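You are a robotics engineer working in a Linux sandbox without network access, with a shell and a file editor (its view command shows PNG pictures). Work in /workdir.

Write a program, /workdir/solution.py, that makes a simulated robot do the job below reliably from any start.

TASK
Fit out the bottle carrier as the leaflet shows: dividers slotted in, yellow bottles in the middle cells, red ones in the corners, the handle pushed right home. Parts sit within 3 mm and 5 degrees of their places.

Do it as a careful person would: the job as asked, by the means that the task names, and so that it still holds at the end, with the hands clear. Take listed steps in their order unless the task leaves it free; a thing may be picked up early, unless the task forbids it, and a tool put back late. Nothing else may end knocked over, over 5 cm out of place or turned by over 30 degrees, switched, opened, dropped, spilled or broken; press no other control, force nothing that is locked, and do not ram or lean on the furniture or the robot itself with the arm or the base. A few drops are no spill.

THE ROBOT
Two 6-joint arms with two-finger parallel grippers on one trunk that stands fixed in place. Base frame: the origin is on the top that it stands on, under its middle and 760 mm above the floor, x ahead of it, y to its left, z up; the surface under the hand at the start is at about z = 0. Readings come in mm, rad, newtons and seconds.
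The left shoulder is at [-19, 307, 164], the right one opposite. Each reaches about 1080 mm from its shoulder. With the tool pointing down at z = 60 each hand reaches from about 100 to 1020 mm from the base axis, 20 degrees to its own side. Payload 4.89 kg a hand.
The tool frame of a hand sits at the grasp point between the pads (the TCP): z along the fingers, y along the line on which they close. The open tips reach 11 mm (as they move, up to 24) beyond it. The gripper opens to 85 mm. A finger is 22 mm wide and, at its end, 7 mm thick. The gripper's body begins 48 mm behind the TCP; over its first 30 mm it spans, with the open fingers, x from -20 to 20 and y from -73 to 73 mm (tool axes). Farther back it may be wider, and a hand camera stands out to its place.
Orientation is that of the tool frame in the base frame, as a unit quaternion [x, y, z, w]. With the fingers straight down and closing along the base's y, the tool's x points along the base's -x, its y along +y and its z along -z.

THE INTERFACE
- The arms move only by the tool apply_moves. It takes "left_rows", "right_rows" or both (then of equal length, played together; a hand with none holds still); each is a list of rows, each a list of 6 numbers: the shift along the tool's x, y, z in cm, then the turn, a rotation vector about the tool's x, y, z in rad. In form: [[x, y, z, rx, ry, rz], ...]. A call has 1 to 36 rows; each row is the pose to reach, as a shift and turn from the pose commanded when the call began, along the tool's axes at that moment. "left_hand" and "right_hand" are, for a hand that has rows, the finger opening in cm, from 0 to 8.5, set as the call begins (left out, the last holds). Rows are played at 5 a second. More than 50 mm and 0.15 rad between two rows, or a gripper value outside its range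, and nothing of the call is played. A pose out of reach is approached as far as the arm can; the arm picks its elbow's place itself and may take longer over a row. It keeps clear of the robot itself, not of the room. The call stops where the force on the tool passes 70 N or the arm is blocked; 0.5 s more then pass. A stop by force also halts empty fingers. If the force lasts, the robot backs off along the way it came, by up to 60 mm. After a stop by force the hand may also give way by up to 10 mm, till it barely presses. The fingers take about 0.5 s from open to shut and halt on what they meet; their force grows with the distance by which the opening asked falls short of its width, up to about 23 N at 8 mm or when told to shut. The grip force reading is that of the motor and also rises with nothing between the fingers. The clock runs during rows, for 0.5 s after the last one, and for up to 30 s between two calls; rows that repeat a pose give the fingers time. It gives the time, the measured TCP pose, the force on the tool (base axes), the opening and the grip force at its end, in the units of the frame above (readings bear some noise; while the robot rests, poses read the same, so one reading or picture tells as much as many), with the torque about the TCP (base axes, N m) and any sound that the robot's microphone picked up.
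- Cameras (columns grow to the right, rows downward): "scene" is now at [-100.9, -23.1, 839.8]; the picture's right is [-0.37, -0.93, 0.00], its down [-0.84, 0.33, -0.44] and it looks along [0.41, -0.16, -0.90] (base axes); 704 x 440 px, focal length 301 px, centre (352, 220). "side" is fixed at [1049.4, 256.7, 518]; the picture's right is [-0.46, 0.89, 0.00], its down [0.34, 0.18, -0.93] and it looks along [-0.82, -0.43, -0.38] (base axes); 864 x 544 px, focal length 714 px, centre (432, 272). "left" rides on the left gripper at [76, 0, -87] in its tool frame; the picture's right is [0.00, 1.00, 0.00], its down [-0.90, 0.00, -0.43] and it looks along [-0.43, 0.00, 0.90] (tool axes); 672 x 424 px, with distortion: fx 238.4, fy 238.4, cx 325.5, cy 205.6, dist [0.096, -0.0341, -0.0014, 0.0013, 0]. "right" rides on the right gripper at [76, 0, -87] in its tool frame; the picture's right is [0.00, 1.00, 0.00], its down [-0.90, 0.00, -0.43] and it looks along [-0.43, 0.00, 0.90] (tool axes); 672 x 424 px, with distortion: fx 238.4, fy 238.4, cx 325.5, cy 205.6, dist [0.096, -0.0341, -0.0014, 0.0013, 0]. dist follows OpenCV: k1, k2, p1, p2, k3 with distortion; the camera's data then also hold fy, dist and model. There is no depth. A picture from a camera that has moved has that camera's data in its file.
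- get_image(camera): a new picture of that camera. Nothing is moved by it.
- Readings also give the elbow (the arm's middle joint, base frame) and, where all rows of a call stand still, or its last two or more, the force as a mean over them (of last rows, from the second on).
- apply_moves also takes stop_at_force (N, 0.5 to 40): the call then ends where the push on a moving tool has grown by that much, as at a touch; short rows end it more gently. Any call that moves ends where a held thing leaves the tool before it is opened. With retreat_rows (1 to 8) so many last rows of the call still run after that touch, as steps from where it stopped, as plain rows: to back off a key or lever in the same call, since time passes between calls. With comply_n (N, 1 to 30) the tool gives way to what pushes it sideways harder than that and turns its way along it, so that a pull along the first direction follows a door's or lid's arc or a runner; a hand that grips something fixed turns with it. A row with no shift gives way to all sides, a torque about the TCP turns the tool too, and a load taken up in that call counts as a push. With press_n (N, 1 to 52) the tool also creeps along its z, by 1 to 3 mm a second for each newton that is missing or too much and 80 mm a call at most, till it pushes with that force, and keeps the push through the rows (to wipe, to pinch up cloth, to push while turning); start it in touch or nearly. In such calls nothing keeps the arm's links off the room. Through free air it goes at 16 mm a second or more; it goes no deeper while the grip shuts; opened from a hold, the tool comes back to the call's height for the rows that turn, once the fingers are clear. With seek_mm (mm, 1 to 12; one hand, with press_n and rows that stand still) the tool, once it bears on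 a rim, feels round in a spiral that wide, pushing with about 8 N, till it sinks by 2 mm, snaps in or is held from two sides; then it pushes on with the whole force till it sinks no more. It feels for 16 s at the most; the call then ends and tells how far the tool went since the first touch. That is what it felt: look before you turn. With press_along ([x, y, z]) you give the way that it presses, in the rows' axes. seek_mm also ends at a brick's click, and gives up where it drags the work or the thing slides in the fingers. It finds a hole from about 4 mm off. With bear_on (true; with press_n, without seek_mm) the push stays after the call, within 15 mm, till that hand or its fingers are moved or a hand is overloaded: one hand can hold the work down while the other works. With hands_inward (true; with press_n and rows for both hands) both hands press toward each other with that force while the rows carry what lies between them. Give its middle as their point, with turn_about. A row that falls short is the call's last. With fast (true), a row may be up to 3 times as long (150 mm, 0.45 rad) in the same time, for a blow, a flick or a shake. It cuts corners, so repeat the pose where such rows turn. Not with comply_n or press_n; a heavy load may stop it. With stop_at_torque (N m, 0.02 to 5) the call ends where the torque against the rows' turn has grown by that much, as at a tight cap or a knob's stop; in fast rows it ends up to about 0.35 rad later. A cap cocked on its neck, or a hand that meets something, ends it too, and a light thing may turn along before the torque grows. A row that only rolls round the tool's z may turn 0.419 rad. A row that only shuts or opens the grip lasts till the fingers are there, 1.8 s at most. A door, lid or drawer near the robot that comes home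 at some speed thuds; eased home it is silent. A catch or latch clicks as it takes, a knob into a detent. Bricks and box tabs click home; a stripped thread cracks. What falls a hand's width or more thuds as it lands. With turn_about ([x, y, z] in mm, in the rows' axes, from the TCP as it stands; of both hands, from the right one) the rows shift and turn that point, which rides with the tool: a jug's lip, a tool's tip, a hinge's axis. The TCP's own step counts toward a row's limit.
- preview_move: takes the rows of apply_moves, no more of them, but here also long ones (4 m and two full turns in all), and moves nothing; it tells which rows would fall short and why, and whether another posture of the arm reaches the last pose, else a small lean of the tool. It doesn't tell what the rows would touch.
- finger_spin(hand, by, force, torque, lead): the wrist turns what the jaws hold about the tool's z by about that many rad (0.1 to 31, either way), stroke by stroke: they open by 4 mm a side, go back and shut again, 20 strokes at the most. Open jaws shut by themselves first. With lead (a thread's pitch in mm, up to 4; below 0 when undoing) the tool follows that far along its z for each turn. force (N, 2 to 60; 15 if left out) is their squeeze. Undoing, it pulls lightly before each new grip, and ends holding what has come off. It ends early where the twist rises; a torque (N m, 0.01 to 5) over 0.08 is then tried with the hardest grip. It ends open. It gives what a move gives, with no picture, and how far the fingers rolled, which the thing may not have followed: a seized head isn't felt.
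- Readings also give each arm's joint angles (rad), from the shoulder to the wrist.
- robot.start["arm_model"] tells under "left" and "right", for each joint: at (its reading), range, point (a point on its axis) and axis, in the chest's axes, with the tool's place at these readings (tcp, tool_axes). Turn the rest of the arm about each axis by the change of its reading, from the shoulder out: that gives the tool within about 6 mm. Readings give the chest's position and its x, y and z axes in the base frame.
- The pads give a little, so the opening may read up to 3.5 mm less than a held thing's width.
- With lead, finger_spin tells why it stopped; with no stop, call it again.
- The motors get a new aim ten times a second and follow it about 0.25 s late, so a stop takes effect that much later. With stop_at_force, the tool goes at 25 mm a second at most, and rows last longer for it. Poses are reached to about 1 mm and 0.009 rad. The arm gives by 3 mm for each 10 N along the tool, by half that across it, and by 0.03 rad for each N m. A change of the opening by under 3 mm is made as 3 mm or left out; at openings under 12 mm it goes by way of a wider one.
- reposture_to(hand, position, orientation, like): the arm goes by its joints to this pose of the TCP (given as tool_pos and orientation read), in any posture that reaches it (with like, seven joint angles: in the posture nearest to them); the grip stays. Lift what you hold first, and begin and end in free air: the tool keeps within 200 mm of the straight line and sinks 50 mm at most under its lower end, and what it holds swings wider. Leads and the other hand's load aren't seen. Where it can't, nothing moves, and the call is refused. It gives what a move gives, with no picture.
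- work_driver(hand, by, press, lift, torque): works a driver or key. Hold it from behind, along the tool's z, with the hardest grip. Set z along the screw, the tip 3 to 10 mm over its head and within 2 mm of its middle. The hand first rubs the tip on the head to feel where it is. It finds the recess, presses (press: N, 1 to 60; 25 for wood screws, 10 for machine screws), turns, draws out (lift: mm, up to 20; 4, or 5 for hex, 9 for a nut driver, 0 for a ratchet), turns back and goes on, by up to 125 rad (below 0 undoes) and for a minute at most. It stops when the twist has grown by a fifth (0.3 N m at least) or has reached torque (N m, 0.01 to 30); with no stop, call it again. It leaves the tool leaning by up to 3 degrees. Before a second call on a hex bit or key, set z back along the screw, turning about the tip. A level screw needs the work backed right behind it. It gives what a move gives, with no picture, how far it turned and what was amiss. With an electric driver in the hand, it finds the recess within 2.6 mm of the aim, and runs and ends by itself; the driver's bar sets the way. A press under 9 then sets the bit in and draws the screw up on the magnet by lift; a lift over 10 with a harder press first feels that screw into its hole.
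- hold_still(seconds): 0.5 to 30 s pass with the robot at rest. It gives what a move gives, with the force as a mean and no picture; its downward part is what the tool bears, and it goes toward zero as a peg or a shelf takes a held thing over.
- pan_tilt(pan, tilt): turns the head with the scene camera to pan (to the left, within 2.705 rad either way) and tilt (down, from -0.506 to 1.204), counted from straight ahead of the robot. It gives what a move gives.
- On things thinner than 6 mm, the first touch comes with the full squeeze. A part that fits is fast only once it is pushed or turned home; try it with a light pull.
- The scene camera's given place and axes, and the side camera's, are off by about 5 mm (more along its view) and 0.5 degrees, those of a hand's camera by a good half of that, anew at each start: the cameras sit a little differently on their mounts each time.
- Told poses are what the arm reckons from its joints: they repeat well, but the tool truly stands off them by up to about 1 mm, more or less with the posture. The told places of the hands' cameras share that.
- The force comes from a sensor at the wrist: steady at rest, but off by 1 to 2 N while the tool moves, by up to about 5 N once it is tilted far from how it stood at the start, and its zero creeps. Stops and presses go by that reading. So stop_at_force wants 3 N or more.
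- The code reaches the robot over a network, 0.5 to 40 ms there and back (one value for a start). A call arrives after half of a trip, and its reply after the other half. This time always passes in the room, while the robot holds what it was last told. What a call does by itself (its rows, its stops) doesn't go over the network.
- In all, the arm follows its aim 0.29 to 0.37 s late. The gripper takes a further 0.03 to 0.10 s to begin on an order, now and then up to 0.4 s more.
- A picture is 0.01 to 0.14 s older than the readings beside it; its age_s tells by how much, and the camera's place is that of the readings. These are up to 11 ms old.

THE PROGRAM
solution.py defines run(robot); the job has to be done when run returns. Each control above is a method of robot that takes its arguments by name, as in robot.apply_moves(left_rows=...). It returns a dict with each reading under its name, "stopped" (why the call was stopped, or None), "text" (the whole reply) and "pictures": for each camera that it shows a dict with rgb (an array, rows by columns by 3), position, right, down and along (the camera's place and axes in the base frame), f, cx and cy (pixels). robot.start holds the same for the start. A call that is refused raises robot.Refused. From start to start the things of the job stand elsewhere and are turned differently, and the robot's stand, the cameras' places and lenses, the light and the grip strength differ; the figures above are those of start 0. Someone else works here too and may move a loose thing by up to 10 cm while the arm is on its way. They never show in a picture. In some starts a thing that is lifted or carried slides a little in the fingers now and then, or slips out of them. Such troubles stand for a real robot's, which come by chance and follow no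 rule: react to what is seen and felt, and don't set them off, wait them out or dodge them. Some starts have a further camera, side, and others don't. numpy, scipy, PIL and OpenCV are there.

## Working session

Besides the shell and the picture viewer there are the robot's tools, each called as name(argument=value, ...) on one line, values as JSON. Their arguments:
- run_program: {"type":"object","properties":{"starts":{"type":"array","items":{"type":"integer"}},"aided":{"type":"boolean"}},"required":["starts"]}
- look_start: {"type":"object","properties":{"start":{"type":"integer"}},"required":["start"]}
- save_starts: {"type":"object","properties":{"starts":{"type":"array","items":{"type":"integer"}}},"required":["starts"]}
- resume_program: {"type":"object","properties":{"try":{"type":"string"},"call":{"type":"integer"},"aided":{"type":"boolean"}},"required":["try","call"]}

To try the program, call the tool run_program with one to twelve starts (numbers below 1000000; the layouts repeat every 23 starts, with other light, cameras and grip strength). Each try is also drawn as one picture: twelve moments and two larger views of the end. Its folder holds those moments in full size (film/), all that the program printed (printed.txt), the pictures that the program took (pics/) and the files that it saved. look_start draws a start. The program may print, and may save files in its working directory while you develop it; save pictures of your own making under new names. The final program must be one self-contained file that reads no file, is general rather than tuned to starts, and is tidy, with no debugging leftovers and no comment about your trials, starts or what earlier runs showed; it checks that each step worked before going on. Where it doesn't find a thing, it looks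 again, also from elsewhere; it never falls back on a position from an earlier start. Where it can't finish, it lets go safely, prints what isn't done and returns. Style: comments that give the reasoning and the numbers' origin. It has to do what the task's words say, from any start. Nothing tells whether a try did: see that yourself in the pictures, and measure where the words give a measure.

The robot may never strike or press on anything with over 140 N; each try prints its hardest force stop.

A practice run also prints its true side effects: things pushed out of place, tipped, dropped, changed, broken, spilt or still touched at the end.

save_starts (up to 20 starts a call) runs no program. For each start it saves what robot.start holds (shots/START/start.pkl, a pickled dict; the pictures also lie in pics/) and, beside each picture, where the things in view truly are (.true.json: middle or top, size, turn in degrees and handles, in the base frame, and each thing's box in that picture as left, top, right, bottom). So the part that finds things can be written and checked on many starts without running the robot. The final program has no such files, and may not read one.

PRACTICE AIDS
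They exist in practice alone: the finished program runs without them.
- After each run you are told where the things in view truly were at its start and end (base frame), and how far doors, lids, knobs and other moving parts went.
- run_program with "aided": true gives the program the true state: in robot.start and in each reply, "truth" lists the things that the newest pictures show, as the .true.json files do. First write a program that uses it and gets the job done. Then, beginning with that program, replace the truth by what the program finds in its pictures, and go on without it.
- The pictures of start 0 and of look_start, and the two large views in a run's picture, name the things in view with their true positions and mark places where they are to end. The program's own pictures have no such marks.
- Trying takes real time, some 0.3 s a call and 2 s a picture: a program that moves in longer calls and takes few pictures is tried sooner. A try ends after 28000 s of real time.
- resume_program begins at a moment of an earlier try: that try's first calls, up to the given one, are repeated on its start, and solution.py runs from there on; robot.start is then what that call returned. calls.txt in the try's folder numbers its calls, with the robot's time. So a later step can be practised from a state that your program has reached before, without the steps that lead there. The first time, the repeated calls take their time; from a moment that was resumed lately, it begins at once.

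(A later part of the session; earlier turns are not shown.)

```bash
cd /workdir; ls runs/015_start0 | head -5; sed -n 1,135p runs/015_start0/log.txt | cut -c1-230
```

```text
001_look_down.pkl
002_survey.pkl
003_survey.pkl
004_survey.pkl
005_survey.pkl
  l t1.4 n4 f p[473.1, -35.3, 419.7] F[0.3, 0.2, -0.4] M[-0.03, 0.04, -0.01] w85.2 look_down<survey 
  r t2.8 n4 f p[299.2, -368.9, 419.5] F[-0.5, -0.2, 0.0] M[0.04, -0.06, -0.02] w85.2 look_down<survey 
  r t5.8 n12 f p[400.8, -285.4, 729.8] F[-1.6, -0.4, 1.9] M[0.03, 0.23, 0.01] w85.2 travel<park<look_down 
  l t9.3 n14 f p[400.0, 286.4, 729.5] F[0.5, -0.7, 1.4] M[0.02, 0.19, 0.14] w85.2 travel<park<look_down 
PIC 001_look_down scene look_down<survey cpu 0
      discover carrier 1 None
  l t14.5 n15 f p[480.1, -0.4, 340.0] F[0.5, 0.8, 0.5] M[-0.1, 0.06, 0.05] w85.2 travel<survey 
PIC 002_survey left survey cpu 1
  l t16.7 n8 f p[480.4, 199.3, 339.6] F[0.6, 0.0, 0.2] M[0.01, 0.06, -0.03] w85.2 travel<survey 
PIC 003_survey left survey cpu 1
  l t19.1 n9 f p[300.2, 330.0, 340.1] F[0.2, -0.2, 0.1] M[0.04, 0.03, -0.02] w85.2 travel<survey 
PIC 004_survey left survey cpu 1
  l t21.3 n8 f p[479.9, 400.1, 340.1] F[0.1, 0.1, 0.6] M[-0.02, -0.03, -0.01] w85.2 travel<survey 
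PIC 005_survey left survey cpu 1
      discover carrier 4 (0.78, 1239, [225.7, -119.0, 109.3])
      discover bottle 1 None
      discover handle 1 None
      discover long 1 None
      discover short 1 None
      discover bottle 1 None
      discover fallen bottle 1 None
      discover fallen bottle 1 None
  l t28.7 n15 f p[400.1, 285.1, 730.1] F[0.6, -0.6, 0.8] M[0.02, 0.14, 0.14] w85.2 travel<park<travel 
  r t32.3 n15 f p[225.6, -118.7, 288.8] F[0.9, 0.4, -0.1] M[-0.06, 0.12, 0.02] w85.2 travel<calibrate<survey 
PIC 006_calibrate right calibrate<survey cpu 5
  r t36.1 n16 f p[226.0, -119.1, 289.1] F[-0.3, 0.2, 0.4] M[-0.04, -0.04, -0.01] w85.2 travel<calibrate<survey 
PIC 007_calibrate right calibrate<survey cpu 5
  r t42.4 n28 f p[225.5, -118.1, 289.6] F[-0.1, 0.2, -0.2] M[-0.01, 0.02, -0.01] w85.2 travel<calibrate<survey 
PIC 008_calibrate right calibrate<survey cpu 5
  r t46.6 n16 f p[380.9, -296.2, 340.0] F[0.0, 1.1, -1.2] M[-0.15, 0.08, 0.07] w85.2 travel<survey 
PIC 009_survey right survey cpu 5
  r t48.4 n6 f p[360.9, -416.4, 340.4] F[0.7, 0.9, -1.0] M[-0.11, 0.15, 0.05] w85.2 travel<survey 
PIC 010_survey right survey cpu 5
  r t52.0 n15 f p[399.0, -285.5, 729.4] F[-1.0, -0.8, 2.3] M[0.07, 0.32, 0.08] w85.2 travel<park<travel 
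  l t56.4 n19 f p[225.9, -116.5, 288.9] F[0.1, 0.4, 0.0] M[-0.04, 0.02, 0.02] w85.2 travel<calibrate<survey 
PIC 011_calibrate left calibrate<survey cpu 5
  l t60.3 n16 f p[225.6, -116.3, 289.6] F[0.4, -0.6, 0.0] M[0.1, 0.08, -0.01] w85.2 travel<calibrate<survey 
PIC 012_calibrate left calibrate<survey cpu 5
  l t66.5 n28 f p[225.8, -116.5, 288.8] F[0.1, -0.3, 0.4] M[0.01, -0.01, 0.02] w85.2 travel<calibrate<survey 
PIC 013_calibrate left calibrate<survey cpu 5
  l t70.8 n16 f p[380.3, 63.3, 339.6] F[-0.3, -0.1, 0.0] M[0.02, -0.03, 0.0] w85.2 travel<survey 
PIC 014_survey left survey cpu 6
  l t72.6 n6 f p[360.5, 183.9, 339.7] F[-0.3, -0.5, 0.7] M[0.08, -0.08, -0.04] w85.2 travel<survey 
PIC 015_survey left survey cpu 6
      fit carrier s0.00 n0 [0.0, 0.0, 0.0, 0.0] sd0.0 ERR[0.5, 0.6, -0.7] tilt 0/0.0 dyaw 0.1 refit
      discover bottle 11 (0.74, 905, [223.6, -299.4, 95.2])
      discover bottle 11 (0.7, 1189, [317.6, -297.1, 95.3])
      discover bottle 11 (0.6, 504, [209.9, -504.5, 95.4])
      discover bottle 11 (0.66, 733, [317.8, -387.3, 95.1])
      discover bottle 11 (0.66, 492, [317.8, -475.5, 95.5])
      discover bottle 11 (0.74, 703, [223.5, -387.4, 95.4])
      discover handle 11 (0.81, 1033, [165.6, 163.7, 30.8])
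      discover long 11 (0.72, 1311, [392.6, 164.3, 51.9])
      discover short 11 (0.74, 1099, [269.0, 84.7, 60.4])
      discover short 11 (0.7, 977, [269.3, 174.6, 60.8])
   KNOWN carrier None [225.5, -116.4, 109.3] 
   KNOWN bottle yellow [223.6, -299.4, 95.2] 
   KNOWN bottle red [317.6, -297.1, 95.3] 
   KNOWN bottle red [209.9, -504.5, 95.4] 
   KNOWN bottle red [317.8, -387.3, 95.1] 
   KNOWN bottle yellow [317.8, -475.5, 95.5] 
   KNOWN bottle red [223.5, -387.4, 95.4] 
   KNOWN handle None [165.6, 163.7, 30.8] 
   KNOWN long None [392.6, 164.3, 51.9] 
   KNOWN short None [269.0, 84.7, 60.4] 
   KNOWN short None [269.3, 174.6, 60.8] 
=== STEP ('long', None) [0.0, 0.0, 8.0]
CHOSE long [393.0, 164.0, 52.0] 7.4 ('left', [0.0, 0.0, 74.0], 'lean', 15.0) cpu 23
  l t94.0 n16 f p[392.6, 164.3, 267.9] F[-0.5, -0.3, 0.8] M[-0.01, -0.07, 0.02] w35.3 travel<take<fetch 
PIC 016_review left review<take<fetch cpu 23
      fit short s0.82 n126 [0.4, 0.2, -0.0, 0.1] sd[0.37, 0.31, 0.48, 0.31] ERR[0.4, 0.9, 0.3] tilt 0/0.0 dyaw -0.2 refit
      fit short s0.78 n151 [0.7, 0.3, -0.0, -0.1] sd[0.34, 0.15, 0.48, 0.18] ERR[1.0, 0.8, 0.8] tilt 0/0.0 dyaw -0.3 refit
      fit long s0.77 n66 [0.1, -0.0, -0.2, 0.1] sd[0.31, 0.24, 0.46, 0.3] ERR[0.7, 1.2, -0.3] tilt 0/0.0 dyaw -0.2 refit
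  l t100.5 n9 f8.0 p[392.8, 164.4, 143.0] F[0.0, 0.4, 0.8] M[-0.09, -0.02, 0.04] w35.3 take<fetch<_step 
PIC 017_review left review<take<fetch cpu 24
      fit short s0.76 n65 [0.0, -0.7, -0.3, -0.5] sd[0.66, 0.45, 0.44, 0.43] ERR[0.4, 0.2, 0.1] tilt 0/0.0 dyaw -0.7 refit
      fit short s0.80 n180 [0.3, -0.3, -0.1, 0.1] sd[0.34, 0.14, 0.37, 0.1] ERR[1.3, 0.5, 0.7] tilt 0/0.0 dyaw -0.3 refit
      fit long s0.92 n62 [-0.2, -0.4, -0.4, -0.0] sd[0.21, 0.13, 0.28, 0.2] ERR[0.5, 0.8, -0.6] tilt 0/0.0 dyaw -0.2 refit
  l t104.3 n8 f8.0 p[392.5, 164.3, 87.3] F[-0.1, -0.2, 0.9] M[-0.03, -0.02, 0.03] w35.3 take<fetch<_step 
  l t105.9 n4 f p[392.6, 164.3, 87.3] F[-0.3, 0.1, 0.8] M[-0.08, -0.06, 0.01] w5.9 grip<shut<take 
  l t107.9 n7 f p[392.0, 163.6, 127.8] F[-0.2, -0.3, -0.4] M[0.02, -0.04, 0.0] w5.9 lift<fetch<_step 
  l t110.5 n10 f p[392.7, 164.0, 312.0] F[0.0, -0.1, -0.3] M[0.0, -0.01, 0.01] w5.9 lift<fetch<_step 
  l t113.3 n11 f p[225.6, -116.0, 312.1] F[0.3, -0.3, -0.1] M[0.02, 0.05, 0.03] w5.9 travel<carry<arrive 
PIC 018_sight left sight<arrive<fetch cpu 24
      fit long s0.82 n50 [-0.4, -0.0, -0.4, -0.0, -0.3, 0.0] sd[0.12, 0.23, 0.14, 0.17, 0.22, 0.13] ERR[-0.6, 0.4, -0.1] tilt 0/0.3 dyaw 0.0 measure_load
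      fit long s0.82 n50 [-0.4, -0.0, -0.4, -0.0, -0.3, 0.0] sd[0.12, 0.23, 0.14, 0.17, 0.22, 0.13] ERR[-0.6, 0.4, -0.1] tilt 0/0.3 dyaw 0.0 measure_load
      fit carrier s0.85 n329 [0.1, 0.0, -0.2, -0.0] sd[0.1, 0.14, 0.3, 0.1] ERR[0.6, 0.6, -0.8] tilt 0/0.0 dyaw 0.1 refit
  l t120.6 n10 f8.0 p[225.9, -115.6, 166.3] F[0.2, 0.0, -0.5] M[-0.01, 0.01, 0.04] w5.9 advance<fetch<_step 
PIC 019_sight left sight<advance<fetch cpu 24
      fit long s0.84 n50 [0.2, 0.3, -0.5, -0.0, -0.0, 0.0] sd[0.12, 0.19, 0.15, 0.17, 0.22, 0.12] ERR[-0.0, 0.8, -0.4] tilt 0/0.3 dyaw -0.0 measure_load
      fit long s0.84 n50 [0.2, 0.3, -0.5, -0.0, -0.0, 0.0] sd[0.12, 0.19, 0.15, 0.17, 0.22, 0.12] ERR[-0.0, 0.8, -0.4] tilt 0/0.3 dyaw -0.0 measure_load
      fit carrier s0.73 n265 [0.0, -0.0, 0.6, 0.1] sd[0.07, 0.23, 0.18, 0.07] ERR[0.7, 0.6, -0.2] tilt 0/0.0 dyaw 0.2 refit
  l t123.8 n12 f8.0 p[225.8, -116.1, 165.9] F[0.3, -0.1, -0.3] M[-0.01, 0.04, 0.04] w5.9 advance<fetch<_step 
PIC 020_sight left sight<advance<fetch cpu 24
      fit long s0.79 n51 [0.3, 0.2, -0.5, 0.0, 0.6, -0.0] sd[0.15, 0.17, 0.18, 0.17, 0.27, 0.12] ERR[0.4, 1.1, 0.8] tilt 0/0.8 dyaw 0.1 measure_load
      fit long s0.81 n51 [-0.6, 0.2, 0.7, 0.0, -0.9, 0.0] sd[0.13, 0.17, 0.15, 0.16, 0.25, 0.12] ERR[0.4, -0.2, -0.6] tilt 0/0.7 dyaw 0.1 measure_load
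      fit carrier s0.77 n258 [-0.0, -0.0, 0.3, -0.1] sd[0.08, 0.21, 0.17, 0.07] ERR[0.6, 0.6, 0.1] tilt 0/0.0 dyaw 0.1 refit
  l t126.5 n7 f8.0 p[224.9, -115.9, 138.1] F[-0.3, 0.2, 0.5] M[0.02, -0.05, 0.01] w5.9 advance<fetch<_step 
  l t129.7 n5 f18 p[224.7, -116.0, 81.2] F[-0.7, 2.4, 10.3] M[0.03, 0.02, 0.03] w5.9 push<_step 
  l t131.7 n4 f p[224.7, -115.9, 81.3] F[-0.2, 0.2, 0.8] M[-0.08, -0.04, 0.04] w16.1 grip<release<_step 
  l t133.5 n6 f p[224.5, -116.1, 127.5] F[0.4, 0.0, -0.2] M[0.0, 0.05, 0.02] w16.1 rise<_step 
  l t135.5 n7 f p[225.3, -116.0, 266.7] F[0.1, 0.1, 0.1] M[-0.03, 0.0, 0.02] w16.1 rise<_step 
  l t137.8 n8 f p[225.8, -116.5, 267.4] F[0.0, 0.2, 0.2] M[-0.03, 0.01, 0.01] w0.0 travel<press_down<in_place 
  l t145.2 n7 f12 p[225.7, -116.3, 106.2] F[0.3, 0.1, 1.4] M[-0.02, 0.04, 0.03] w0.0 press_down<in_place<_step stopped in row 7 (left hand): TOUCH
  l t146.8 n5 f p[225.7, -116.2, 136.3] F[0.1, 0.4, 0.2] M[-0.05, 0.02, -0.01] w0.0 rise<press_down<in_place 
  l t148.6 n6 f p[225.4, -116.0, 268.4] F[0.0, -0.1, -0.1] M[0.02, 0.0, 0.0] w0.0 rise<press_down<in_place 
PIC 021_in_place left in_place<_step cpu 24
      fit carrier s0.85 n340 [0.0, -0.8, -0.7, -0.1] sd[0.08, 0.09, 0.24, 0.07] ERR[0.7, 0.7, -0.6] tilt 0/0.0 dyaw 0.0 refit
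      fit long s0.77 n142 [0.0, 0.6, -0.3] sd[0.18, 0.32, 1.02] ERR[0.7, 1.3, -1.4] tilt 0/0.0 dyaw 0.0 in_place
IN_PLACE True
=== STEP ('short', None) [33.0, 0.0, 8.0]
CHOSE short [269.0, 84.0, 60.0] 5.4 ('left', [25.0, 0.0, 97.0], 'lean', 25.0) cpu 25
CHOSE short [270.0, 174.0, 61.0] 5.4 ('left', [25.0, 0.0, 97.0], 'lean', 25.0) cpu 25
  l t152.1 n12 f p[295.1, 83.5, 267.5] F[0.0, -0.2, 0.1] M[0.03, 0.01, -0.02] w34.7 travel<take<fetch 
PIC 022_review left review<take<fetch cpu 25
      fit handle s0.90 n150 [-0.3, -0.1, 0.0, 0.0] sd[0.19, 0.4, 0.48, 0.11] ERR[-0.6, -0.4, -0.2] tilt 90/90.0 refit
      fit short s0.74 n160 [-1.1, 0.2, -0.1, -0.0] sd[0.19, 0.21, 0.46, 0.26] ERR[0.2, 0.7, 0.6] tilt 0/0.0 dyaw -0.3 refit
      fit short s0.97 n44 [-0.5, 0.5, 0.0, 0.4] sd[0.2, 0.42, 0.47, 0.63] ERR[-0.1, 0.7, 0.1] tilt 0/0.0 dyaw -0.3 refit
  l t157.7 n9 f8.0 p[294.5, 84.5, 166.0] F[0.0, 0.7, 1.0] M[-0.07, -0.04, 0.06] w34.7 take<fetch<_step 
PIC 023_review left review<take<fetch cpu 25
      fit handle s0.86 n148 [0.1, -1.0, -0.0, 0.1] sd[0.21, 0.31, 0.47, 0.08] ERR[-0.5, -1.4, -0.2] tilt 90/90.0 refit
      fit short s0.79 n155 [-0.1, -0.1, -0.1, 0.1] sd[0.13, 0.19, 0.37, 0.17] ERR[0.2, 0.6, 0.5] tilt 0/0.0 dyaw -0.2 refit
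      fit short s0.97 n48 [-0.1, -0.2, 0.1, -0.0] sd[0.14, 0.22, 0.39, 0.29] ERR[-0.2, 0.5, 0.2] tilt 0/0.0 dyaw -0.3 refit
  l t161.5 n8 f8.0 p[293.7, 84.9, 111.2] F[-0.5, 0.2, 0.6] M[0.01, -0.08, 0.03] w34.7 take<fetch<_step 
  l t163.1 n4 f p[293.7, 84.9, 111.3] F[-0.6, -0.1, 1.2] M[0.02, -0.13, 0.0] w5.9 grip<shut<take 
  l t165.1 n7 f p[293.5, 83.8, 151.4] F[-0.7, 0.2, -0.3] M[-0.01, -0.1, 0.0] w5.9 lift<fetch<_step 
  l t167.7 n10 f p[293.4, 84.5, 334.9] F[0.2, -0.1, -0.2] M[0.03, 0.01, -0.02] w5.9 lift<fetch<_step 
  l t171.7 n17 f p[249.8, -155.8, 334.1] F[0.1, 0.5, -0.1] M[-0.06, -0.02, 0.03] w5.9 travel<carry<arrive 
PIC 024_sight left sight<arrive<fetch cpu 25
      fit short s0.86 n46 [-0.2, 0.0, 0.1, 0.0, 0.1, 0.0] sd[0.2, 0.16, 0.28, 0.16, 0.35, 0.12] ERR[0.5, 0.4, -0.0] tilt 0/0.1 dyaw -0.0 measure_load
      fit short s0.86 n46 [-0.1, 0.0, 0.0, 0.0, 0.1, 0.0] sd[0.2, 0.16, 0.28, 0.16, 0.34, 0.12] ERR[0.5, 0.4, -0.0] tilt 0/0.1 dyaw -0.0 measure_load
      fit carrier s0.86 n406 [-0.6, 0.5, 0.1, 0.1] sd[0.1, 0.12, 0.22, 0.08] ERR[0.1, 1.2, -0.6] tilt 0/0.0 dyaw 0.1 refit
  l t179.0 n10 f8.0 p[249.4, -155.1, 189.4] F[-0.2, -0.3, 0.5] M[0.05, -0.09, -0.01] w5.9 advance<fetch<_step 
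PIC 025_sight left sight<advance<fetch cpu 25
      fit short s0.87 n44 [-0.0, 0.2, 0.3, -0.0, -0.2, 0.0] sd[0.19, 0.2, 0.25, 0.16, 0.32, 0.13] ERR[0.2, 0.3, -0.0] tilt 0/0.2 dyaw -0.0 measure_load
```

```bash
cd /workdir && sed -n 135,160p runs/015_start0/log.txt | cut -c1-230; echo ...; grep -n "advance\|>>>\|IN_PLACE" runs/015_start0/log.txt | grep -v PIC | sed -n 8,50p | cut -c1-200
```

```text
      fit short s0.87 n44 [-0.0, 0.2, 0.3, -0.0, -0.2, 0.0] sd[0.19, 0.2, 0.25, 0.16, 0.32, 0.13] ERR[0.2, 0.3, -0.0] tilt 0/0.2 dyaw -0.0 measure_load
      fit short s0.87 n44 [-0.0, 0.2, 0.3, -0.0, -0.2, 0.0] sd[0.19, 0.2, 0.25, 0.16, 0.32, 0.13] ERR[0.2, 0.3, -0.0] tilt 0/0.2 dyaw -0.0 measure_load
      fit carrier s0.84 n359 [0.1, 0.5, 0.5, -0.0] sd[0.05, 0.1, 0.1, 0.03] ERR[0.2, 1.7, -0.1] tilt 0/0.0 dyaw 0.1 refit
  l t181.8 n10 f8.0 p[250.6, -149.4, 189.8] F[-0.1, -0.4, 0.4] M[0.07, -0.06, -0.03] w5.9 advance<fetch<_step 
PIC 026_sight left sight<advance<fetch cpu 26
      fit short s0.85 n46 [0.1, -0.1, -0.1, 0.0, -0.1, -0.0] sd[0.19, 0.18, 0.26, 0.16, 0.33, 0.13] ERR[-0.1, 0.9, -0.6] tilt 0/0.4 dyaw -0.1 measure_load
      fit short s0.85 n46 [0.0, -0.1, -0.1, 0.0, -0.1, -0.0] sd[0.19, 0.18, 0.26, 0.16, 0.33, 0.13] ERR[-0.1, 0.9, -0.6] tilt 0/0.4 dyaw -0.1 measure_load
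      fit carrier s0.84 n379 [-0.1, -0.2, 0.1, -0.0] sd[0.05, 0.1, 0.11, 0.03] ERR[0.1, 1.5, 0.0] tilt 0/0.0 dyaw 0.1 refit
  l t184.1 n7 f8.0 p[250.2, -149.7, 175.2] F[-0.5, 0.4, 0.0] M[-0.09, -0.09, 0.02] w5.9 advance<fetch<_step stopped in row 6 (left hand): TOUCH
  l t185.6 n4 f20 p[249.9, -149.4, 190.7] F[0.0, 0.5, -0.3] M[-0.05, -0.01, 0.01] w5.9 advance<fetch<_step 
PIC 027_sight left sight<advance<fetch cpu 26
      fit short s0.57 n46 [0.9, -0.1, -0.6, 0.0, 0.7, -0.0] sd[0.22, 0.18, 0.25, 0.16, 0.38, 0.12] ERR[0.7, 0.9, -1.3] tilt 4/0.9 dyaw -0.2 measure_load
      fit short s0.84 n46 [-1.0, -0.1, -0.8, 0.0, 4.0, -0.0] sd[0.17, 0.16, 0.25, 0.16, 0.31, 0.12] ERR[0.0, 0.8, -0.5] tilt 4/4.1 dyaw -0.1 measure_load
      fit carrier s0.85 n383 [-3.1, 0.2, -0.1, -0.0] sd[0.05, 0.1, 0.11, 0.03] ERR[0.0, 0.7, -0.1] tilt 0/0.0 dyaw 0.1 refit
  l t188.1 n8 f8.0 p[245.3, -148.9, 176.9] F[0.2, -0.2, 0.8] M[-0.04, -0.02, -0.01] w5.9 advance<fetch<_step stopped in row 7 (left hand): TOUCH
  l t189.6 n4 f20 p[245.4, -149.1, 189.9] F[-0.2, 0.1, 0.0] M[0.0, -0.06, -0.01] w5.9 advance<fetch<_step 
PIC 028_sight left sight<advance<fetch cpu 26
      fit short s0.64 n46 [0.5, -0.0, -0.0, 0.0, 0.7, -0.0] sd[0.21, 0.17, 0.25, 0.16, 0.39, 0.12] ERR[1.3, 0.6, -1.7] tilt 4/0.6 dyaw 0.3 measure_load
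      fit short s0.76 n46 [-1.0, -0.0, -0.6, 0.0, 3.7, -0.0] sd[0.17, 0.16, 0.25, 0.16, 0.31, 0.12] ERR[0.6, 0.6, -0.6] tilt 4/3.5 dyaw 0.3 measure_load
      fit carrier s0.85 n392 [-2.7, 0.2, -0.0, 0.0] sd[0.05, 0.1, 0.1, 0.03] ERR[0.3, 0.9, -0.1] tilt 0/0.0 dyaw 0.1 refit
  l t192.2 n7 f11 p[242.6, -149.6, 163.8] F[3.6, -0.1, 5.3] M[-0.04, 0.05, -0.03] w5.9 advance<fetch<_step 
  l t195.4 n5 f18 p[240.0, -149.8, 107.1] F[-4.8, 0.8, 16.3] M[-0.01, 0.19, -0.01] w5.9 push<_step 
  l t197.4 n4 f p[239.9, -149.9, 107.1] F[-0.1, 0.3, 0.6] M[-0.02, -0.04, 0.04] w16.1 grip<release<_step 
  l t199.2 n6 f p[240.6, -149.1, 150.8] F[0.1, 0.4, -0.1] M[-0.05, 0.02, 0.02] w16.1 rise<_step 
  l t201.0 n6 f p[239.7, -149.9, 265.6] F[0.2, 0.1, 0.0] M[0.0, 0.03, 0.01] w16.1 rise<_step 
  l t204.1 n12 f p[219.4, -149.2, 266.3] F[0.5, -0.1, 0.7] M[0.01, 0.07, 0.02] w0.0 travel<press_down<in_place 
...
144:  l t185.6 n4 f20 p[249.9, -149.4, 190.7] F[0.0, 0.5, -0.3] M[-0.05, -0.01, 0.01] w5.9 advance<fetch<_step 
149:  l t188.1 n8 f8.0 p[245.3, -148.9, 176.9] F[0.2, -0.2, 0.8] M[-0.04, -0.02, -0.01] w5.9 advance<fetch<_step stopped in row 7 (left hand): TOUCH
150:  l t189.6 n4 f20 p[245.4, -149.1, 189.9] F[-0.2, 0.1, 0.0] M[0.0, -0.06, -0.01] w5.9 advance<fetch<_step 
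155:  l t192.2 n7 f11 p[242.6, -149.6, 163.8] F[3.6, -0.1, 5.3] M[-0.04, 0.05, -0.03] w5.9 advance<fetch<_step 
165:IN_PLACE False
166:>>> The short divider: it is not in its place. Looking again.
265:  l t341.1 n10 f8.0 p[235.8, -154.0, 248.1] F[0.9, 1.5, 1.0] M[-0.12, -0.05, 0.09] w5.9 advance<fetch<_step stopped in row 7 (left hand): TOUCH
266:  l t345.3 n5 f20 p[236.0, -155.1, 334.6] F[-0.5, 0.8, 0.1] M[-0.11, -0.09, 0.04] w5.9 advance<fetch<_step 
271:  l t350.5 n10 f8.0 p[235.9, -154.7, 248.1] F[0.7, 1.9, 0.3] M[-0.06, -0.14, 0.05] w5.9 advance<fetch<_step stopped in row 7 (left hand): TOUCH
272:  l t354.8 n5 f20 p[236.4, -154.9, 334.9] F[0.3, 0.0, -0.4] M[0.0, 0.04, 0.01] w5.9 advance<fetch<_step 
277:  l t360.0 n10 f11 p[236.2, -155.1, 247.0] F[0.6, 1.3, 1.1] M[0.0, -0.15, 0.02] w5.9 advance<fetch<_step stopped in row 7 (left hand): TOUCH
278:  l t364.3 n5 f20 p[236.0, -153.8, 334.8] F[-0.2, 0.6, 0.0] M[-0.08, -0.05, 0.05] w5.9 advance<fetch<_step 
283:  l t369.7 n10 f14 p[236.0, -154.9, 246.3] F[0.8, 0.8, 0.1] M[0.06, -0.1, 0.0] w5.9 advance<fetch<_step stopped in row 7 (left hand): TOUCH
284:  l t374.0 n5 f20 p[234.6, -154.5, 335.1] F[0.5, 0.2, -0.5] M[-0.02, 0.06, 0.02] w5.9 advance<fetch<_step 
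289:  l t379.6 n10 f18 p[235.3, -154.3, 241.6] F[0.2, 1.6, 0.8] M[-0.04, -0.04, 0.02] w5.9 advance<fetch<_step stopped in row 7 (left hand): TOUCH
290:  l t384.1 n6 f20 p[233.7, -154.3, 334.4] F[0.0, 0.6, 0.1] M[-0.08, -0.03, 0.04] w5.9 advance<fetch<_step 
291:>>> The short divider: it did not go into its opening. Looking again.
404:  l t537.3 n10 f8.0 p[237.8, -154.6, 249.4] F[1.6, 0.8, 1.1] M[0.01, -0.05, 0.02] w5.9 advance<fetch<_step stopped in row 7 (left hand): TOUCH
405:  l t541.7 n5 f20 p[237.6, -155.5, 337.8] F[0.0, 0.8, 0.2] M[-0.1, -0.05, 0.07] w5.9 advance<fetch<_step 
410:  l t546.8 n10 f8.0 p[237.8, -154.9, 249.3] F[1.3, 1.4, 2.0] M[-0.08, -0.14, 0.07] w5.9 advance<fetch<_step stopped in row 7 (left hand): TOUCH
411:  l t551.1 n5 f20 p[237.1, -155.6, 337.2] F[0.0, 1.1, -0.1] M[-0.13, -0.03, 0.08] w5.9 advance<fetch<_step 
416:  l t556.4 n10 f11 p[237.4, -154.9, 249.4] F[0.8, 1.6, 1.6] M[-0.03, -0.16, 0.04] w5.9 advance<fetch<_step stopped in row 7 (left hand): TOUCH
417:  l t560.7 n5 f20 p[237.7, -155.2, 337.2] F[-0.3, 1.1, -0.7] M[-0.13, -0.01, 0.07] w5.9 advance<fetch<_step 
422:  l t566.0 n10 f14 p[237.3, -155.5, 249.3] F[1.4, 1.9, 1.2] M[-0.04, -0.09, 0.05] w5.9 advance<fetch<_step stopped in row 7 (left hand): TOUCH
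423:  l t570.3 n5 f20 p[236.3, -155.2, 337.2] F[-0.2, 0.5, 0.3] M[-0.07, -0.06, 0.03] w5.9 advance<fetch<_step 
428:  l t575.7 n10 f18 p[237.5, -155.3, 246.7] F[0.1, 1.6, -0.3] M[-0.01, -0.05, 0.03] w5.9 advance<fetch<_step stopped in row 7 (left hand): TOUCH
429:  l t580.1 n6 f20 p[236.0, -154.7, 338.1] F[0.3, 0.5, -0.1] M[-0.07, 0.01, 0.03] w5.9 advance<fetch<_step 
430:>>> The short divider: it did not go into its opening. Looking again.
543:  l t733.6 n10 f8.0 p[235.8, -154.2, 246.6] F[1.5, 2.0, 1.5] M[-0.1, -0.03, 0.06] w5.9 advance<fetch<_step stopped in row 7 (left hand): TOUCH
544:  l t738.0 n5 f20 p[236.0, -154.9, 335.1] F[0.0, 0.6, 0.9] M[-0.09, -0.07, 0.03] w5.9 advance<fetch<_step 
549:  l t743.1 n10 f8.0 p[236.4, -154.5, 246.9] F[1.0, 1.8, 2.0] M[-0.07, -0.15, 0.03] w5.9 advance<fetch<_step stopped in row 7 (left hand): TOUCH
550:  l t747.6 n5 f20 p[235.0, -154.9, 334.1] F[-0.1, 0.6, 0.7] M[-0.09, -0.06, 0.01] w5.9 advance<fetch<_step 
555:  l t752.9 n10 f11 p[235.8, -155.5, 246.6] F[1.5, 2.1, 0.9] M[-0.03, -0.05, 0.02] w5.9 advance<fetch<_step stopped in row 7 (left hand): TOUCH
556:  l t757.2 n5 f20 p[234.7, -156.5, 334.3] F[0.0, 1.0, 0.5] M[-0.12, -0.05, 0.02] w5.9 advance<fetch<_step 
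561:  l t762.6 n10 f14 p[235.1, -154.4, 245.4] F[1.3, 1.5, 0.7] M[0.0, -0.08, -0.01] w5.9 advance<fetch<_step stopped in row 7 (left hand): TOUCH
562:  l t766.9 n5 f20 p[234.1, -155.1, 334.5] F[0.6, 0.5, 0.2] M[-0.08, 0.05, 0.01] w5.9 advance<fetch<_step 
567:  l t772.4 n10 f18 p[236.6, -154.7, 247.1] F[0.5, 1.7, 0.3] M[-0.03, 0.0, 0.0] w5.9 advance<fetch<_step stopped in row 7 (left hand): TOUCH
568:  l t776.7 n6 f20 p[236.1, -155.7, 338.0] F[0.1, 0.7, 0.2] M[-0.09, -0.03, 0.01] w5.9 advance<fetch<_step 
569:>>> The short divider: it did not go into its opening. Looking again.
682:  l t925.5 n10 f8.0 p[237.3, -155.0, 250.6] F[0.9, 0.9, 2.0] M[-0.12, -0.16, 0.02] w5.9 advance<fetch<_step stopped in row 7 (left hand): TOUCH
683:  l t929.8 n5 f20 p[239.2, -155.1, 337.0] F[0.5, 1.5, 0.4] M[-0.21, 0.01, 0.07] w5.9 advance<fetch<_step 
688:  l t934.9 n10 f8.0 p[238.0, -155.3, 250.5] F[1.5, 1.5, 2.1] M[-0.05, -0.05, 0.03] w5.9 advance<fetch<_step stopped in row 7 (left hand): TOUCH
689:  l t939.2 n5 f20 p[238.8, -155.4, 336.9] F[0.1, 0.6, 0.7] M[-0.11, -0.04, 0.02] w5.9 advance<fetch<_step 
```

```bash
cd /workdir && for s in 6 8 15; do echo == $s; awk '/STEP .\x27short/{p=1} /STEP .\x27bottle/{p=0} p' runs/015_start$s/log.txt | grep -E "push|advance|press_down<|measure_load|carrier" | grep -v "PIC\|rise" | cut -c1-175 | grep -v "take\|travel"; done | head -120
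```

```text
== 6
      fit short s0.81 n44 [0.2, -0.0, 0.4, -0.0, 0.2, 0.0] sd[0.18, 0.19, 0.25, 0.16, 0.31, 0.13] ERR[0.1, -0.4, 2.0] tilt 0/0.3 dyaw -0.4 measure_load
      fit short s0.79 n44 [0.2, -0.0, 0.4, -0.0, 0.2, 0.0] sd[0.18, 0.19, 0.25, 0.16, 0.31, 0.13] ERR[0.1, -0.4, 2.0] tilt 0/0.3 dyaw -0.4 measure_load
      fit carrier s0.75 n402 [0.3, -0.3, -0.4, -0.0] sd[0.11, 0.13, 0.23, 0.09] ERR[0.7, -0.8, 1.5] tilt 0/0.0 dyaw -0.5 refit
  l t277.6 n10 f8.0 p[249.4, -156.4, 192.0] F[-0.4, -1.1, 0.3] M[0.18, -0.14, -0.1] w6.0 advance<fetch<_step 
      fit short s0.75 n44 [-0.1, -0.1, -0.2, 0.0, -0.1, -0.0] sd[0.18, 0.2, 0.25, 0.16, 0.31, 0.13] ERR[0.0, -0.1, 1.8] tilt 0/0.3 dyaw -0.6 measure_load
      fit short s0.75 n44 [-0.1, -0.1, -0.2, 0.0, -0.1, -0.0] sd[0.18, 0.2, 0.25, 0.16, 0.31, 0.13] ERR[0.0, -0.1, 1.8] tilt 0/0.3 dyaw -0.6 measure_load
      fit carrier s0.82 n356 [-0.0, 0.3, 0.3, -0.1] sd[0.05, 0.11, 0.1, 0.03] ERR[0.7, -0.5, 1.9] tilt 0/0.0 dyaw -0.5 refit
  l t280.5 n10 f8.0 p[250.1, -150.8, 192.2] F[-0.7, -1.1, 0.2] M[0.18, -0.18, -0.11] w6.0 advance<fetch<_step 
      fit short s0.86 n44 [-0.2, -0.0, 0.4, -0.0, 0.2, 0.0] sd[0.18, 0.19, 0.26, 0.16, 0.31, 0.13] ERR[0.8, -0.7, 1.7] tilt 0/0.2 dyaw 0.4 measure_load
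      fit short s0.86 n44 [-0.2, -0.0, 0.3, -0.0, 0.1, 0.0] sd[0.17, 0.19, 0.26, 0.16, 0.3, 0.13] ERR[0.8, -0.7, 1.8] tilt 0/0.2 dyaw 0.4 measure_load
      fit carrier s0.83 n357 [0.2, 0.4, 0.0, 0.0] sd[0.05, 0.12, 0.11, 0.03] ERR[0.9, -0.1, 1.9] tilt 0/0.0 dyaw -0.5 refit
  l t283.3 n7 f8.0 p[250.8, -150.3, 164.6] F[-0.5, -1.7, 0.6] M[0.14, -0.16, -0.04] w6.0 advance<fetch<_step 
  l t286.6 n5 f18 p[250.9, -150.3, 107.3] F[-1.8, 0.4, 7.3] M[0.23, -0.1, -0.05] w6.0 push<_step 
  l t302.6 n7 f12 p[225.6, -150.2, 124.4] F[-1.2, 2.4, 11.3] M[0.1, 0.1, 0.01] w0.0 press_down<in_place<_step 
      fit carrier s0.75 n322 [-0.1, -0.4, 0.1, -0.0] sd[0.09, 0.31, 0.23, 0.07] ERR[0.8, -0.6, 2.0] tilt 0/0.0 dyaw -0.5 refit
      fit short s0.81 n46 [-0.7, -0.0, 0.7, -0.0, -0.4, 0.0] sd[0.17, 0.19, 0.26, 0.16, 0.3, 0.13] ERR[0.6, -0.7, 0.6] tilt 0/0.4 dyaw -0.2 measure_load
      fit short s0.81 n46 [-0.7, -0.0, 0.7, -0.0, -0.4, 0.0] sd[0.17, 0.19, 0.26, 0.16, 0.3, 0.13] ERR[0.6, -0.7, 0.5] tilt 0/0.4 dyaw -0.2 measure_load
      fit carrier s0.74 n402 [-0.6, -0.6, -0.3, 0.0] sd[0.1, 0.13, 0.24, 0.08] ERR[0.2, -1.2, 1.7] tilt 0/0.0 dyaw -0.5 refit
  l t335.9 n10 f8.0 p[249.4, -90.3, 192.3] F[-0.6, -1.4, 0.6] M[0.2, -0.19, -0.15] w6.0 advance<fetch<_step 
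      fit short s0.82 n46 [0.2, -0.1, -0.2, 0.0, -0.3, -0.0] sd[0.17, 0.19, 0.25, 0.16, 0.3, 0.13] ERR[1.4, -0.1, 1.5] tilt 1/0.3 dyaw 0.2 measure_load
      fit short s0.84 n46 [0.5, -0.1, -0.8, 0.0, 0.6, -0.0] sd[0.17, 0.19, 0.24, 0.16, 0.29, 0.13] ERR[0.7, 0.1, 2.6] tilt 1/0.6 dyaw 0.2 measure_load
      fit carrier s0.83 n346 [0.0, 0.1, 0.6, -0.0] sd[0.05, 0.11, 0.11, 0.03] ERR[0.2, -1.1, 2.3] tilt 0/0.0 dyaw -0.5 refit
  l t338.8 n10 f8.0 p[250.2, -84.9, 192.6] F[-0.7, -1.6, 0.7] M[0.24, -0.21, -0.15] w6.0 advance<fetch<_step 
      fit short s0.82 n44 [-0.1, -0.0, -0.2, -0.0, -0.1, 0.0] sd[0.18, 0.21, 0.28, 0.17, 0.32, 0.13] ERR[1.6, 0.2, 1.1] tilt 1/0.0 dyaw 0.4 measure_load
      fit short s0.85 n44 [0.2, -0.0, -0.9, -0.0, 0.8, 0.0] sd[0.18, 0.21, 0.26, 0.17, 0.3, 0.13] ERR[0.8, 0.2, 2.2] tilt 1/0.9 dyaw 0.4 measure_load
      fit carrier s0.85 n345 [0.1, 0.3, -0.1, 0.0] sd[0.05, 0.11, 0.1, 0.03] ERR[0.4, -0.8, 2.2] tilt 0/0.0 dyaw -0.4 refit
  l t341.2 n7 f8.0 p[250.5, -85.0, 177.9] F[-0.7, -0.8, -0.1] M[0.25, -0.16, -0.11] w6.0 advance<fetch<_step stopped in row 6 (left hand): TOUCH
  l t342.8 n4 f20 p[249.8, -85.1, 193.3] F[-0.8, -1.3, 0.3] M[0.21, -0.2, -0.13] w6.0 advance<fetch<_step 
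      fit short s0.72 n44 [-0.8, 0.0, 0.8, -0.0, 1.4, 0.0] sd[0.33, 0.2, 0.53, 0.16, 0.66, 0.13] ERR[2.6, -0.2, -0.8] tilt 3/1.3 dyaw -0.1 measure_load
      fit short s0.76 n44 [0.3, -0.0, -1.0, -0.0, 3.5, 0.0] sd[0.18, 0.2, 0.27, 0.17, 0.32, 0.13] ERR[0.8, -0.2, 2.1] tilt 3/3.5 dyaw -0.1 measure_load
      fit carrier s0.82 n350 [-1.8, -0.3, -0.0, -0.1] sd[0.05, 0.11, 0.1, 0.03] ERR[0.5, -1.2, 2.2] tilt 0/0.0 dyaw -0.5 refit
  l t345.4 n7 f8.0 p[248.3, -85.5, 177.8] F[-0.6, -1.2, 0.2] M[0.2, -0.16, -0.12] w6.0 advance<fetch<_step stopped in row 7 (left hand): TOUCH
  l t347.0 n4 f20 p[248.2, -85.2, 193.9] F[-0.9, -1.4, 0.4] M[0.22, -0.21, -0.14] w6.0 advance<fetch<_step 
      fit short s0.62 n46 [-1.3, -0.1, 0.5, 0.0, 2.0, -0.0] sd[0.59, 0.21, 0.99, 0.16, 1.15, 0.13] ERR[2.8, -0.3, -2.0] tilt 5/1.9 dyaw -0.5 measure_load
      fit short s0.77 n44 [0.3, -0.1, -2.3, 0.0, 4.9, -0.0] sd[0.17, 0.19, 0.26, 0.16, 0.32, 0.13] ERR[0.1, -0.3, 2.3] tilt 5/4.9 dyaw -0.5 measure_load
      fit carrier s0.83 n358 [-0.1, -0.3, 0.1, -0.0] sd[0.05, 0.11, 0.1, 0.03] ERR[0.5, -1.5, 2.2] tilt 0/0.0 dyaw -0.5 refit
  l t350.0 n8 f11 p[246.6, -85.2, 163.7] F[-0.4, -0.6, 0.5] M[0.14, -0.13, -0.05] w6.0 advance<fetch<_step 
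  l t353.3 n5 f18 p[246.7, -85.3, 107.1] F[-2.8, 1.6, 9.0] M[0.2, -0.15, 0.0] w6.0 push<_step 
  l t369.5 n7 f12 p[223.5, -85.5, 124.3] F[-1.6, 2.2, 11.3] M[0.08, 0.02, 0.0] w0.0 press_down<in_place<_step 
      fit carrier s0.71 n280 [0.0, -0.1, -0.3, 0.1] sd[0.1, 0.12, 0.3, 0.09] ERR[0.5, -1.6, 1.9] tilt 0/0.0 dyaw -0.5 refit
== 8
      fit short s0.48 n45 [0.1, 0.2, 0.8, -0.0, 0.1, 0.0] sd[0.25, 0.2, 0.35, 0.16, 0.49, 0.13] ERR[-2.9, 0.5, 4.0] tilt 4/0.2 dyaw -0.1 measure_load
      fit short s0.73 n44 [-1.2, 0.1, 3.0, -0.0, -3.1, 0.0] sd[0.21, 0.21, 0.26, 0.16, 0.35, 0.13] ERR[-0.3, -0.2, 0.4] tilt 4/3.1 dyaw -0.1 measure_load
      fit carrier s0.71 n401 [-0.4, 0.4, 0.1, 0.1] sd[0.11, 0.14, 0.25, 0.09] ERR[0.1, 0.3, -0.4] tilt 0/0.0 dyaw -0.1 refit
  l t182.5 n10 f8.0 p[250.0, -55.4, 192.7] F[-1.8, -0.1, 0.3] M[-0.02, -0.28, -0.03] w6.0 advance<fetch<_step 
      fit short s0.71 n44 [-0.1, 0.1, 0.5, -0.0, -0.5, 0.0] sd[0.25, 0.19, 0.3, 0.16, 0.42, 0.13] ERR[0.3, 0.2, -0.1] tilt 1/0.6 dyaw -0.1 measure_load
      fit short s0.73 n44 [-0.1, 0.1, 0.5, -0.0, -0.5, 0.0] sd[0.25, 0.19, 0.3, 0.16, 0.42, 0.13] ERR[0.3, 0.2, -0.1] tilt 1/0.6 dyaw -0.1 measure_load
      fit carrier s0.79 n354 [0.1, 0.2, 0.3, -0.1] sd[0.05, 0.11, 0.12, 0.04] ERR[0.2, 0.5, -0.1] tilt 0/0.0 dyaw -0.2 refit
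  l t185.3 n10 f8.0 p[250.9, -50.0, 193.9] F[-1.3, -0.2, 0.0] M[0.04, -0.21, 0.0] w6.0 advance<fetch<_step 
      fit short s0.70 n45 [0.1, 0.1, -0.5, -0.0, 0.3, -0.0] sd[0.23, 0.18, 0.29, 0.16, 0.38, 0.12] ERR[-0.0, 0.4, -0.0] tilt 0/0.2 dyaw -0.3 measure_load
      fit short s0.70 n45 [0.1, 0.1, -0.5, -0.0, 0.3, -0.0] sd[0.23, 0.18, 0.29, 0.16, 0.38, 0.12] ERR[-0.0, 0.4, -0.0] tilt 0/0.2 dyaw -0.3 measure_load
      fit carrier s0.77 n352 [0.0, -0.0, 0.1, 0.0] sd[0.05, 0.11, 0.12, 0.04] ERR[0.2, 0.5, -0.0] tilt 0/0.0 dyaw -0.2 refit
  l t188.1 n7 f8.0 p[250.9, -50.1, 165.3] F[-2.2, 0.1, 0.2] M[-0.02, -0.32, 0.03] w6.0 advance<fetch<_step 
  l t191.3 n5 f18 p[250.9, -50.2, 108.3] F[-2.4, 1.4, 9.8] M[-0.03, -0.07, 0.06] w6.0 push<_step 
  l t207.0 n7 f12 p[225.3, -50.2, 123.7] F[0.1, 1.0, 1.4] M[-0.11, -0.01, 0.0] w0.0 press_down<in_place<_step stopped in row 7 (left hand): TOUCH
      fit carrier s0.71 n331 [0.3, -0.3, -0.3, 0.0] sd[0.09, 0.3, 0.23, 0.07] ERR[0.5, 0.2, -0.3] tilt 0/0.0 dyaw -0.1 refit
      fit short s0.78 n44 [-0.9, 0.2, 1.1, -0.0, 0.1, 0.0] sd[0.18, 0.2, 0.26, 0.16, 0.32, 0.13] ERR[0.6, 0.1, -1.5] tilt 0/0.2 dyaw 0.0 measure_load
      fit short s0.78 n44 [-0.9, 0.2, 1.1, -0.0, 0.1, 0.0] sd[0.18, 0.2, 0.26, 0.16, 0.32, 0.13] ERR[0.6, 0.1, -1.5] tilt 0/0.2 dyaw 0.0 measure_load
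      fit carrier s0.70 n405 [-0.6, 0.0, -0.2, 0.0] sd[0.11, 0.13, 0.24, 0.09] ERR[-0.0, 0.2, -0.5] tilt 0/0.0 dyaw -0.1 refit
  l t241.4 n10 f8.0 p[249.7, 10.9, 191.0] F[-1.0, -0.2, 0.2] M[0.03, -0.18, -0.01] w6.0 advance<fetch<_step 
      fit short s0.84 n43 [-0.1, 0.1, -0.2, -0.0, -0.6, 0.0] sd[0.19, 0.2, 0.28, 0.16, 0.34, 0.13] ERR[1.1, -0.0, -1.5] tilt 0/0.6 dyaw 0.0 measure_load
      fit short s0.88 n43 [0.3, 0.1, -0.8, -0.0, 0.3, 0.0] sd[0.18, 0.19, 0.26, 0.16, 0.31, 0.13] ERR[0.4, 0.2, -0.4] tilt 0/0.4 dyaw -0.0 measure_load
      fit carrier s0.78 n360 [0.4, -0.3, 0.4, 0.0] sd[0.05, 0.1, 0.11, 0.03] ERR[0.3, -0.1, -0.1] tilt 0/0.0 dyaw -0.1 refit
  l t244.2 n10 f8.0 p[250.1, 15.9, 191.5] F[-1.2, 0.2, -0.2] M[-0.02, -0.17, 0.02] w6.0 advance<fetch<_step 
      fit short s0.86 n43 [0.4, 0.0, -0.8, -0.0, 0.7, 0.0] sd[0.19, 0.18, 0.25, 0.16, 0.32, 0.12] ERR[1.0, 0.1, -0.7] tilt 1/0.6 dyaw -0.1 measure_load
      fit short s0.86 n43 [0.4, 0.0, -0.8, -0.0, 0.7, 0.0] sd[0.19, 0.18, 0.25, 0.16, 0.32, 0.12] ERR[1.0, 0.1, -0.7] tilt 1/0.6 dyaw -0.1 measure_load
      fit carrier s0.77 n369 [0.1, 0.0, -0.2, -0.0] sd[0.05, 0.1, 0.11, 0.03] ERR[0.5, -0.1, -0.3] tilt 0/0.0 dyaw -0.1 refit
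  l t247.0 n7 f8.0 p[250.2, 16.0, 162.5] F[-1.1, -0.1, 0.9] M[-0.01, -0.23, 0.01] w6.0 advance<fetch<_step 
  l t250.2 n5 f18 p[250.1, 15.7, 105.1] F[-3.1, 0.4, 9.6] M[0.11, -0.12, 0.0] w6.0 push<_step 
  l t265.7 n7 f12 p[225.8, 16.4, 126.3] F[-0.3, -0.3, -0.4] M[0.01, -0.03, 0.01] w0.0 press_down<in_place<_step stopped in row 6 (left hand): TOUCH
  l t267.1 n4 f30 p[225.8, 16.3, 123.6] F[-1.7, 2.5, 14.5] M[0.28, -0.02, 0.1] w0.0 press_down<in_place<_step 
      fit carrier s0.67 n284 [-0.1, -1.2, -0.1, 0.1] sd[0.1, 0.13, 0.32, 0.1] ERR[0.3, -1.3, -0.4] tilt 0/0.0 dyaw -0.1 refit
== 15
      fit carrier s0.68 n477 [-0.8, -0.4, 0.2, 0.0] sd[0.09, 0.19, 0.26, 0.06] ERR[-0.6, -0.7, -0.7] tilt 0/0.0 dyaw -0.2 refit
      fit carrier s0.76 n255 [0.2, 0.0, 0.3, 0.0] sd[0.1, 0.17, 0.19, 0.07] ERR[-0.4, -0.6, -0.4] tilt 0/0.0 dyaw -0.2 refit
      fit short s0.69 n45 [-0.3, 0.1, 0.9, -0.0, 0.5, 0.0] sd[0.22, 0.23, 0.31, 0.17, 0.38, 0.13] ERR[-1.1, 0.4, -1.2] tilt 0/0.3 dyaw -0.3 measure_load
      fit short s0.69 n45 [-0.3, 0.1, 0.9, -0.0, 0.4, 0.0] sd[0.22, 0.23, 0.31, 0.17, 0.38, 0.13] ERR[-1.1, 0.4, -1.2] tilt 0/0.3 dyaw -0.3 measure_load
      fit carrier s0.69 n403 [-0.1, 1.2, -0.1, 0.1] sd[0.12, 0.14, 0.25, 0.1] ERR[-0.5, 0.5, -0.5] tilt 0/0.0 dyaw -0.0 refit
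  l t183.8 n10 f8.0 p[247.5, -104.1, 190.6] F[-1.0, -0.2, 0.1] M[0.03, -0.14, 0.01] w5.9 advance<fetch<_step 
      fit short s0.73 n44 [-0.6, 0.1, 3.6, -0.0, -3.6, 0.0] sd[0.21, 0.21, 0.31, 0.16, 0.38, 0.13] ERR[-0.9, 0.9, 0.7] tilt 4/3.7 dyaw 0.2 measure_load
      fit short s0.74 n44 [-1.4, 0.1, 5.2, -0.0, -2.5, 0.0] sd[0.21, 0.21, 0.31, 0.16, 0.37, 0.13] ERR[-1.7, 1.1, -0.7] tilt 4/2.6 dyaw 0.2 measure_load
      fit carrier s0.72 n364 [0.2, 0.3, 0.2, -0.2] sd[0.06, 0.13, 0.12, 0.04] ERR[-0.2, 0.8, -0.3] tilt 0/0.0 dyaw -0.2 refit
  l t186.6 n10 f8.0 p[250.8, -98.3, 193.7] F[-1.4, 0.4, -0.3] M[-0.01, -0.15, 0.06] w5.9 advance<fetch<_step 
      fit short s0.76 n44 [-0.2, 0.1, 0.4, -0.0, -0.2, 0.0] sd[0.27, 0.19, 0.39, 0.16, 0.41, 0.13] ERR[-0.9, 0.3, -0.0] tilt 0/0.1 dyaw -0.4 measure_load
      fit short s0.80 n44 [-0.9, 0.1, 1.7, -0.0, 0.7, 0.0] sd[0.23, 0.19, 0.32, 0.16, 0.38, 0.13] ERR[-1.6, 0.3, -1.1] tilt 0/0.9 dyaw -0.4 measure_load
      fit carrier s0.69 n364 [0.0, 0.0, -0.1, 0.0] sd[0.06, 0.13, 0.13, 0.04] ERR[-0.2, 0.8, -0.4] tilt 0/0.0 dyaw -0.2 refit
  l t189.3 n7 f8.0 p[250.0, -98.9, 166.5] F[-0.7, -0.2, 0.2] M[-0.13, -0.14, 0.06] w5.9 advance<fetch<_step 
  l t192.6 n5 f18 p[250.0, -99.1, 109.4] F[-2.7, -1.0, 10.4] M[0.01, -0.07, 0.03] w5.9 push<_step 
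  l t208.6 n7 f12 p[223.4, -98.6, 123.6] F[-0.2, -0.5, 0.3] M[0.07, -0.07, 0.03] w0.0 press_down<in_place<_step stopped in row 7 (left hand): TOUCH
      fit carrier s0.70 n330 [0.3, -0.7, -0.3, 0.0] sd[0.09, 0.31, 0.24, 0.07] ERR[0.1, 0.2, -0.7] tilt 0/0.0 dyaw -0.1 refit
      fit short s0.84 n45 [0.0, 0.1, 0.9, -0.0, 0.5, 0.0] sd[0.18, 0.2, 0.25, 0.16, 0.31, 0.13] ERR[-1.1, 0.4, -1.2] tilt 0/0.6 dyaw -0.1 measure_load
      fit short s0.84 n45 [0.0, 0.1, 0.9, -0.0, 0.5, 0.0] sd[0.18, 0.2, 0.25, 0.16, 0.31, 0.13] ERR[-1.1, 0.4, -1.2] tilt 0/0.6 dyaw -0.0 measure_load
      fit carrier s0.69 n405 [-0.5, 0.1, -0.3, 0.0] sd[0.11, 0.14, 0.27, 0.09] ERR[-0.4, 0.2, -1.0] tilt 0/0.0 dyaw -0.1 refit
  l t242.8 n10 f8.0 p[247.7, -38.6, 190.0] F[-0.3, 0.7, 0.2] M[-0.1, -0.05, 0.1] w5.9 advance<fetch<_step 
      fit short s0.69 n45 [-0.1, 0.1, -0.1, -0.0, -0.1, 0.0] sd[0.2, 0.21, 0.3, 0.16, 0.36, 0.13] ERR[-0.8, 0.0, -0.7] tilt 0/0.2 dyaw -0.2 measure_load
      fit short s0.71 n45 [-0.5, 0.1, 0.4, -0.0, -0.9, 0.0] sd[0.2, 0.21, 0.3, 0.16, 0.35, 0.13] ERR[-0.2, -0.1, -1.7] tilt 0/0.7 dyaw -0.2 measure_load
      fit carrier s0.74 n355 [0.2, 0.1, 0.6, -0.1] sd[0.05, 0.12, 0.12, 0.04] ERR[-0.3, 0.3, -0.4] tilt 0/0.0 dyaw -0.1 refit
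  l t245.6 n10 f8.0 p[248.8, -32.6, 190.3] F[-1.0, 0.6, -0.1] M[-0.04, -0.12, 0.07] w5.9 advance<fetch<_step 
      fit short s0.83 n45 [0.2, 0.1, -0.3, -0.0, -0.1, -0.0] sd[0.19, 0.19, 0.28, 0.16, 0.33, 0.12] ERR[-1.2, 0.8, -0.2] tilt 0/0.2 dyaw -0.3 measure_load
      fit short s0.83 n45 [0.1, 0.1, -0.2, -0.0, 0.0, -0.0] sd[0.19, 0.19, 0.27, 0.16, 0.33, 0.12] ERR[-1.2, 0.7, -0.3] tilt 0/0.1 dyaw -0.3 measure_load
      fit carrier s0.72 n368 [-0.0, -0.3, 0.1, -0.0] sd[0.05, 0.12, 0.12, 0.04] ERR[-0.3, 0.1, -0.3] tilt 0/0.0 dyaw -0.1 refit
  l t248.3 n7 f8.0 p[248.5, -33.3, 162.2] F[-0.5, 0.4, 0.2] M[-0.04, -0.09, 0.07] w5.9 advance<fetch<_step 
  l t251.5 n5 f18 p[249.4, -33.7, 105.1] F[-0.6, 2.2, 7.1] M[-0.08, 0.19, 0.12] w5.9 push<_step 
  l t267.1 n7 f12 p[224.0, -33.2, 123.7] F[-0.5, -0.2, -0.4] M[0.05, -0.13, 0.0] w0.0 press_down<in_place<_step stopped in row 7 (left hand): TOUCH
      fit carrier s0.64 n287 [0.3, -1.2, -0.4, 0.1] sd[0.1, 0.15, 0.32, 0.1] ERR[-0.0, -1.1, -0.7] tilt 0/0.0 dyaw -0.1 refit
```

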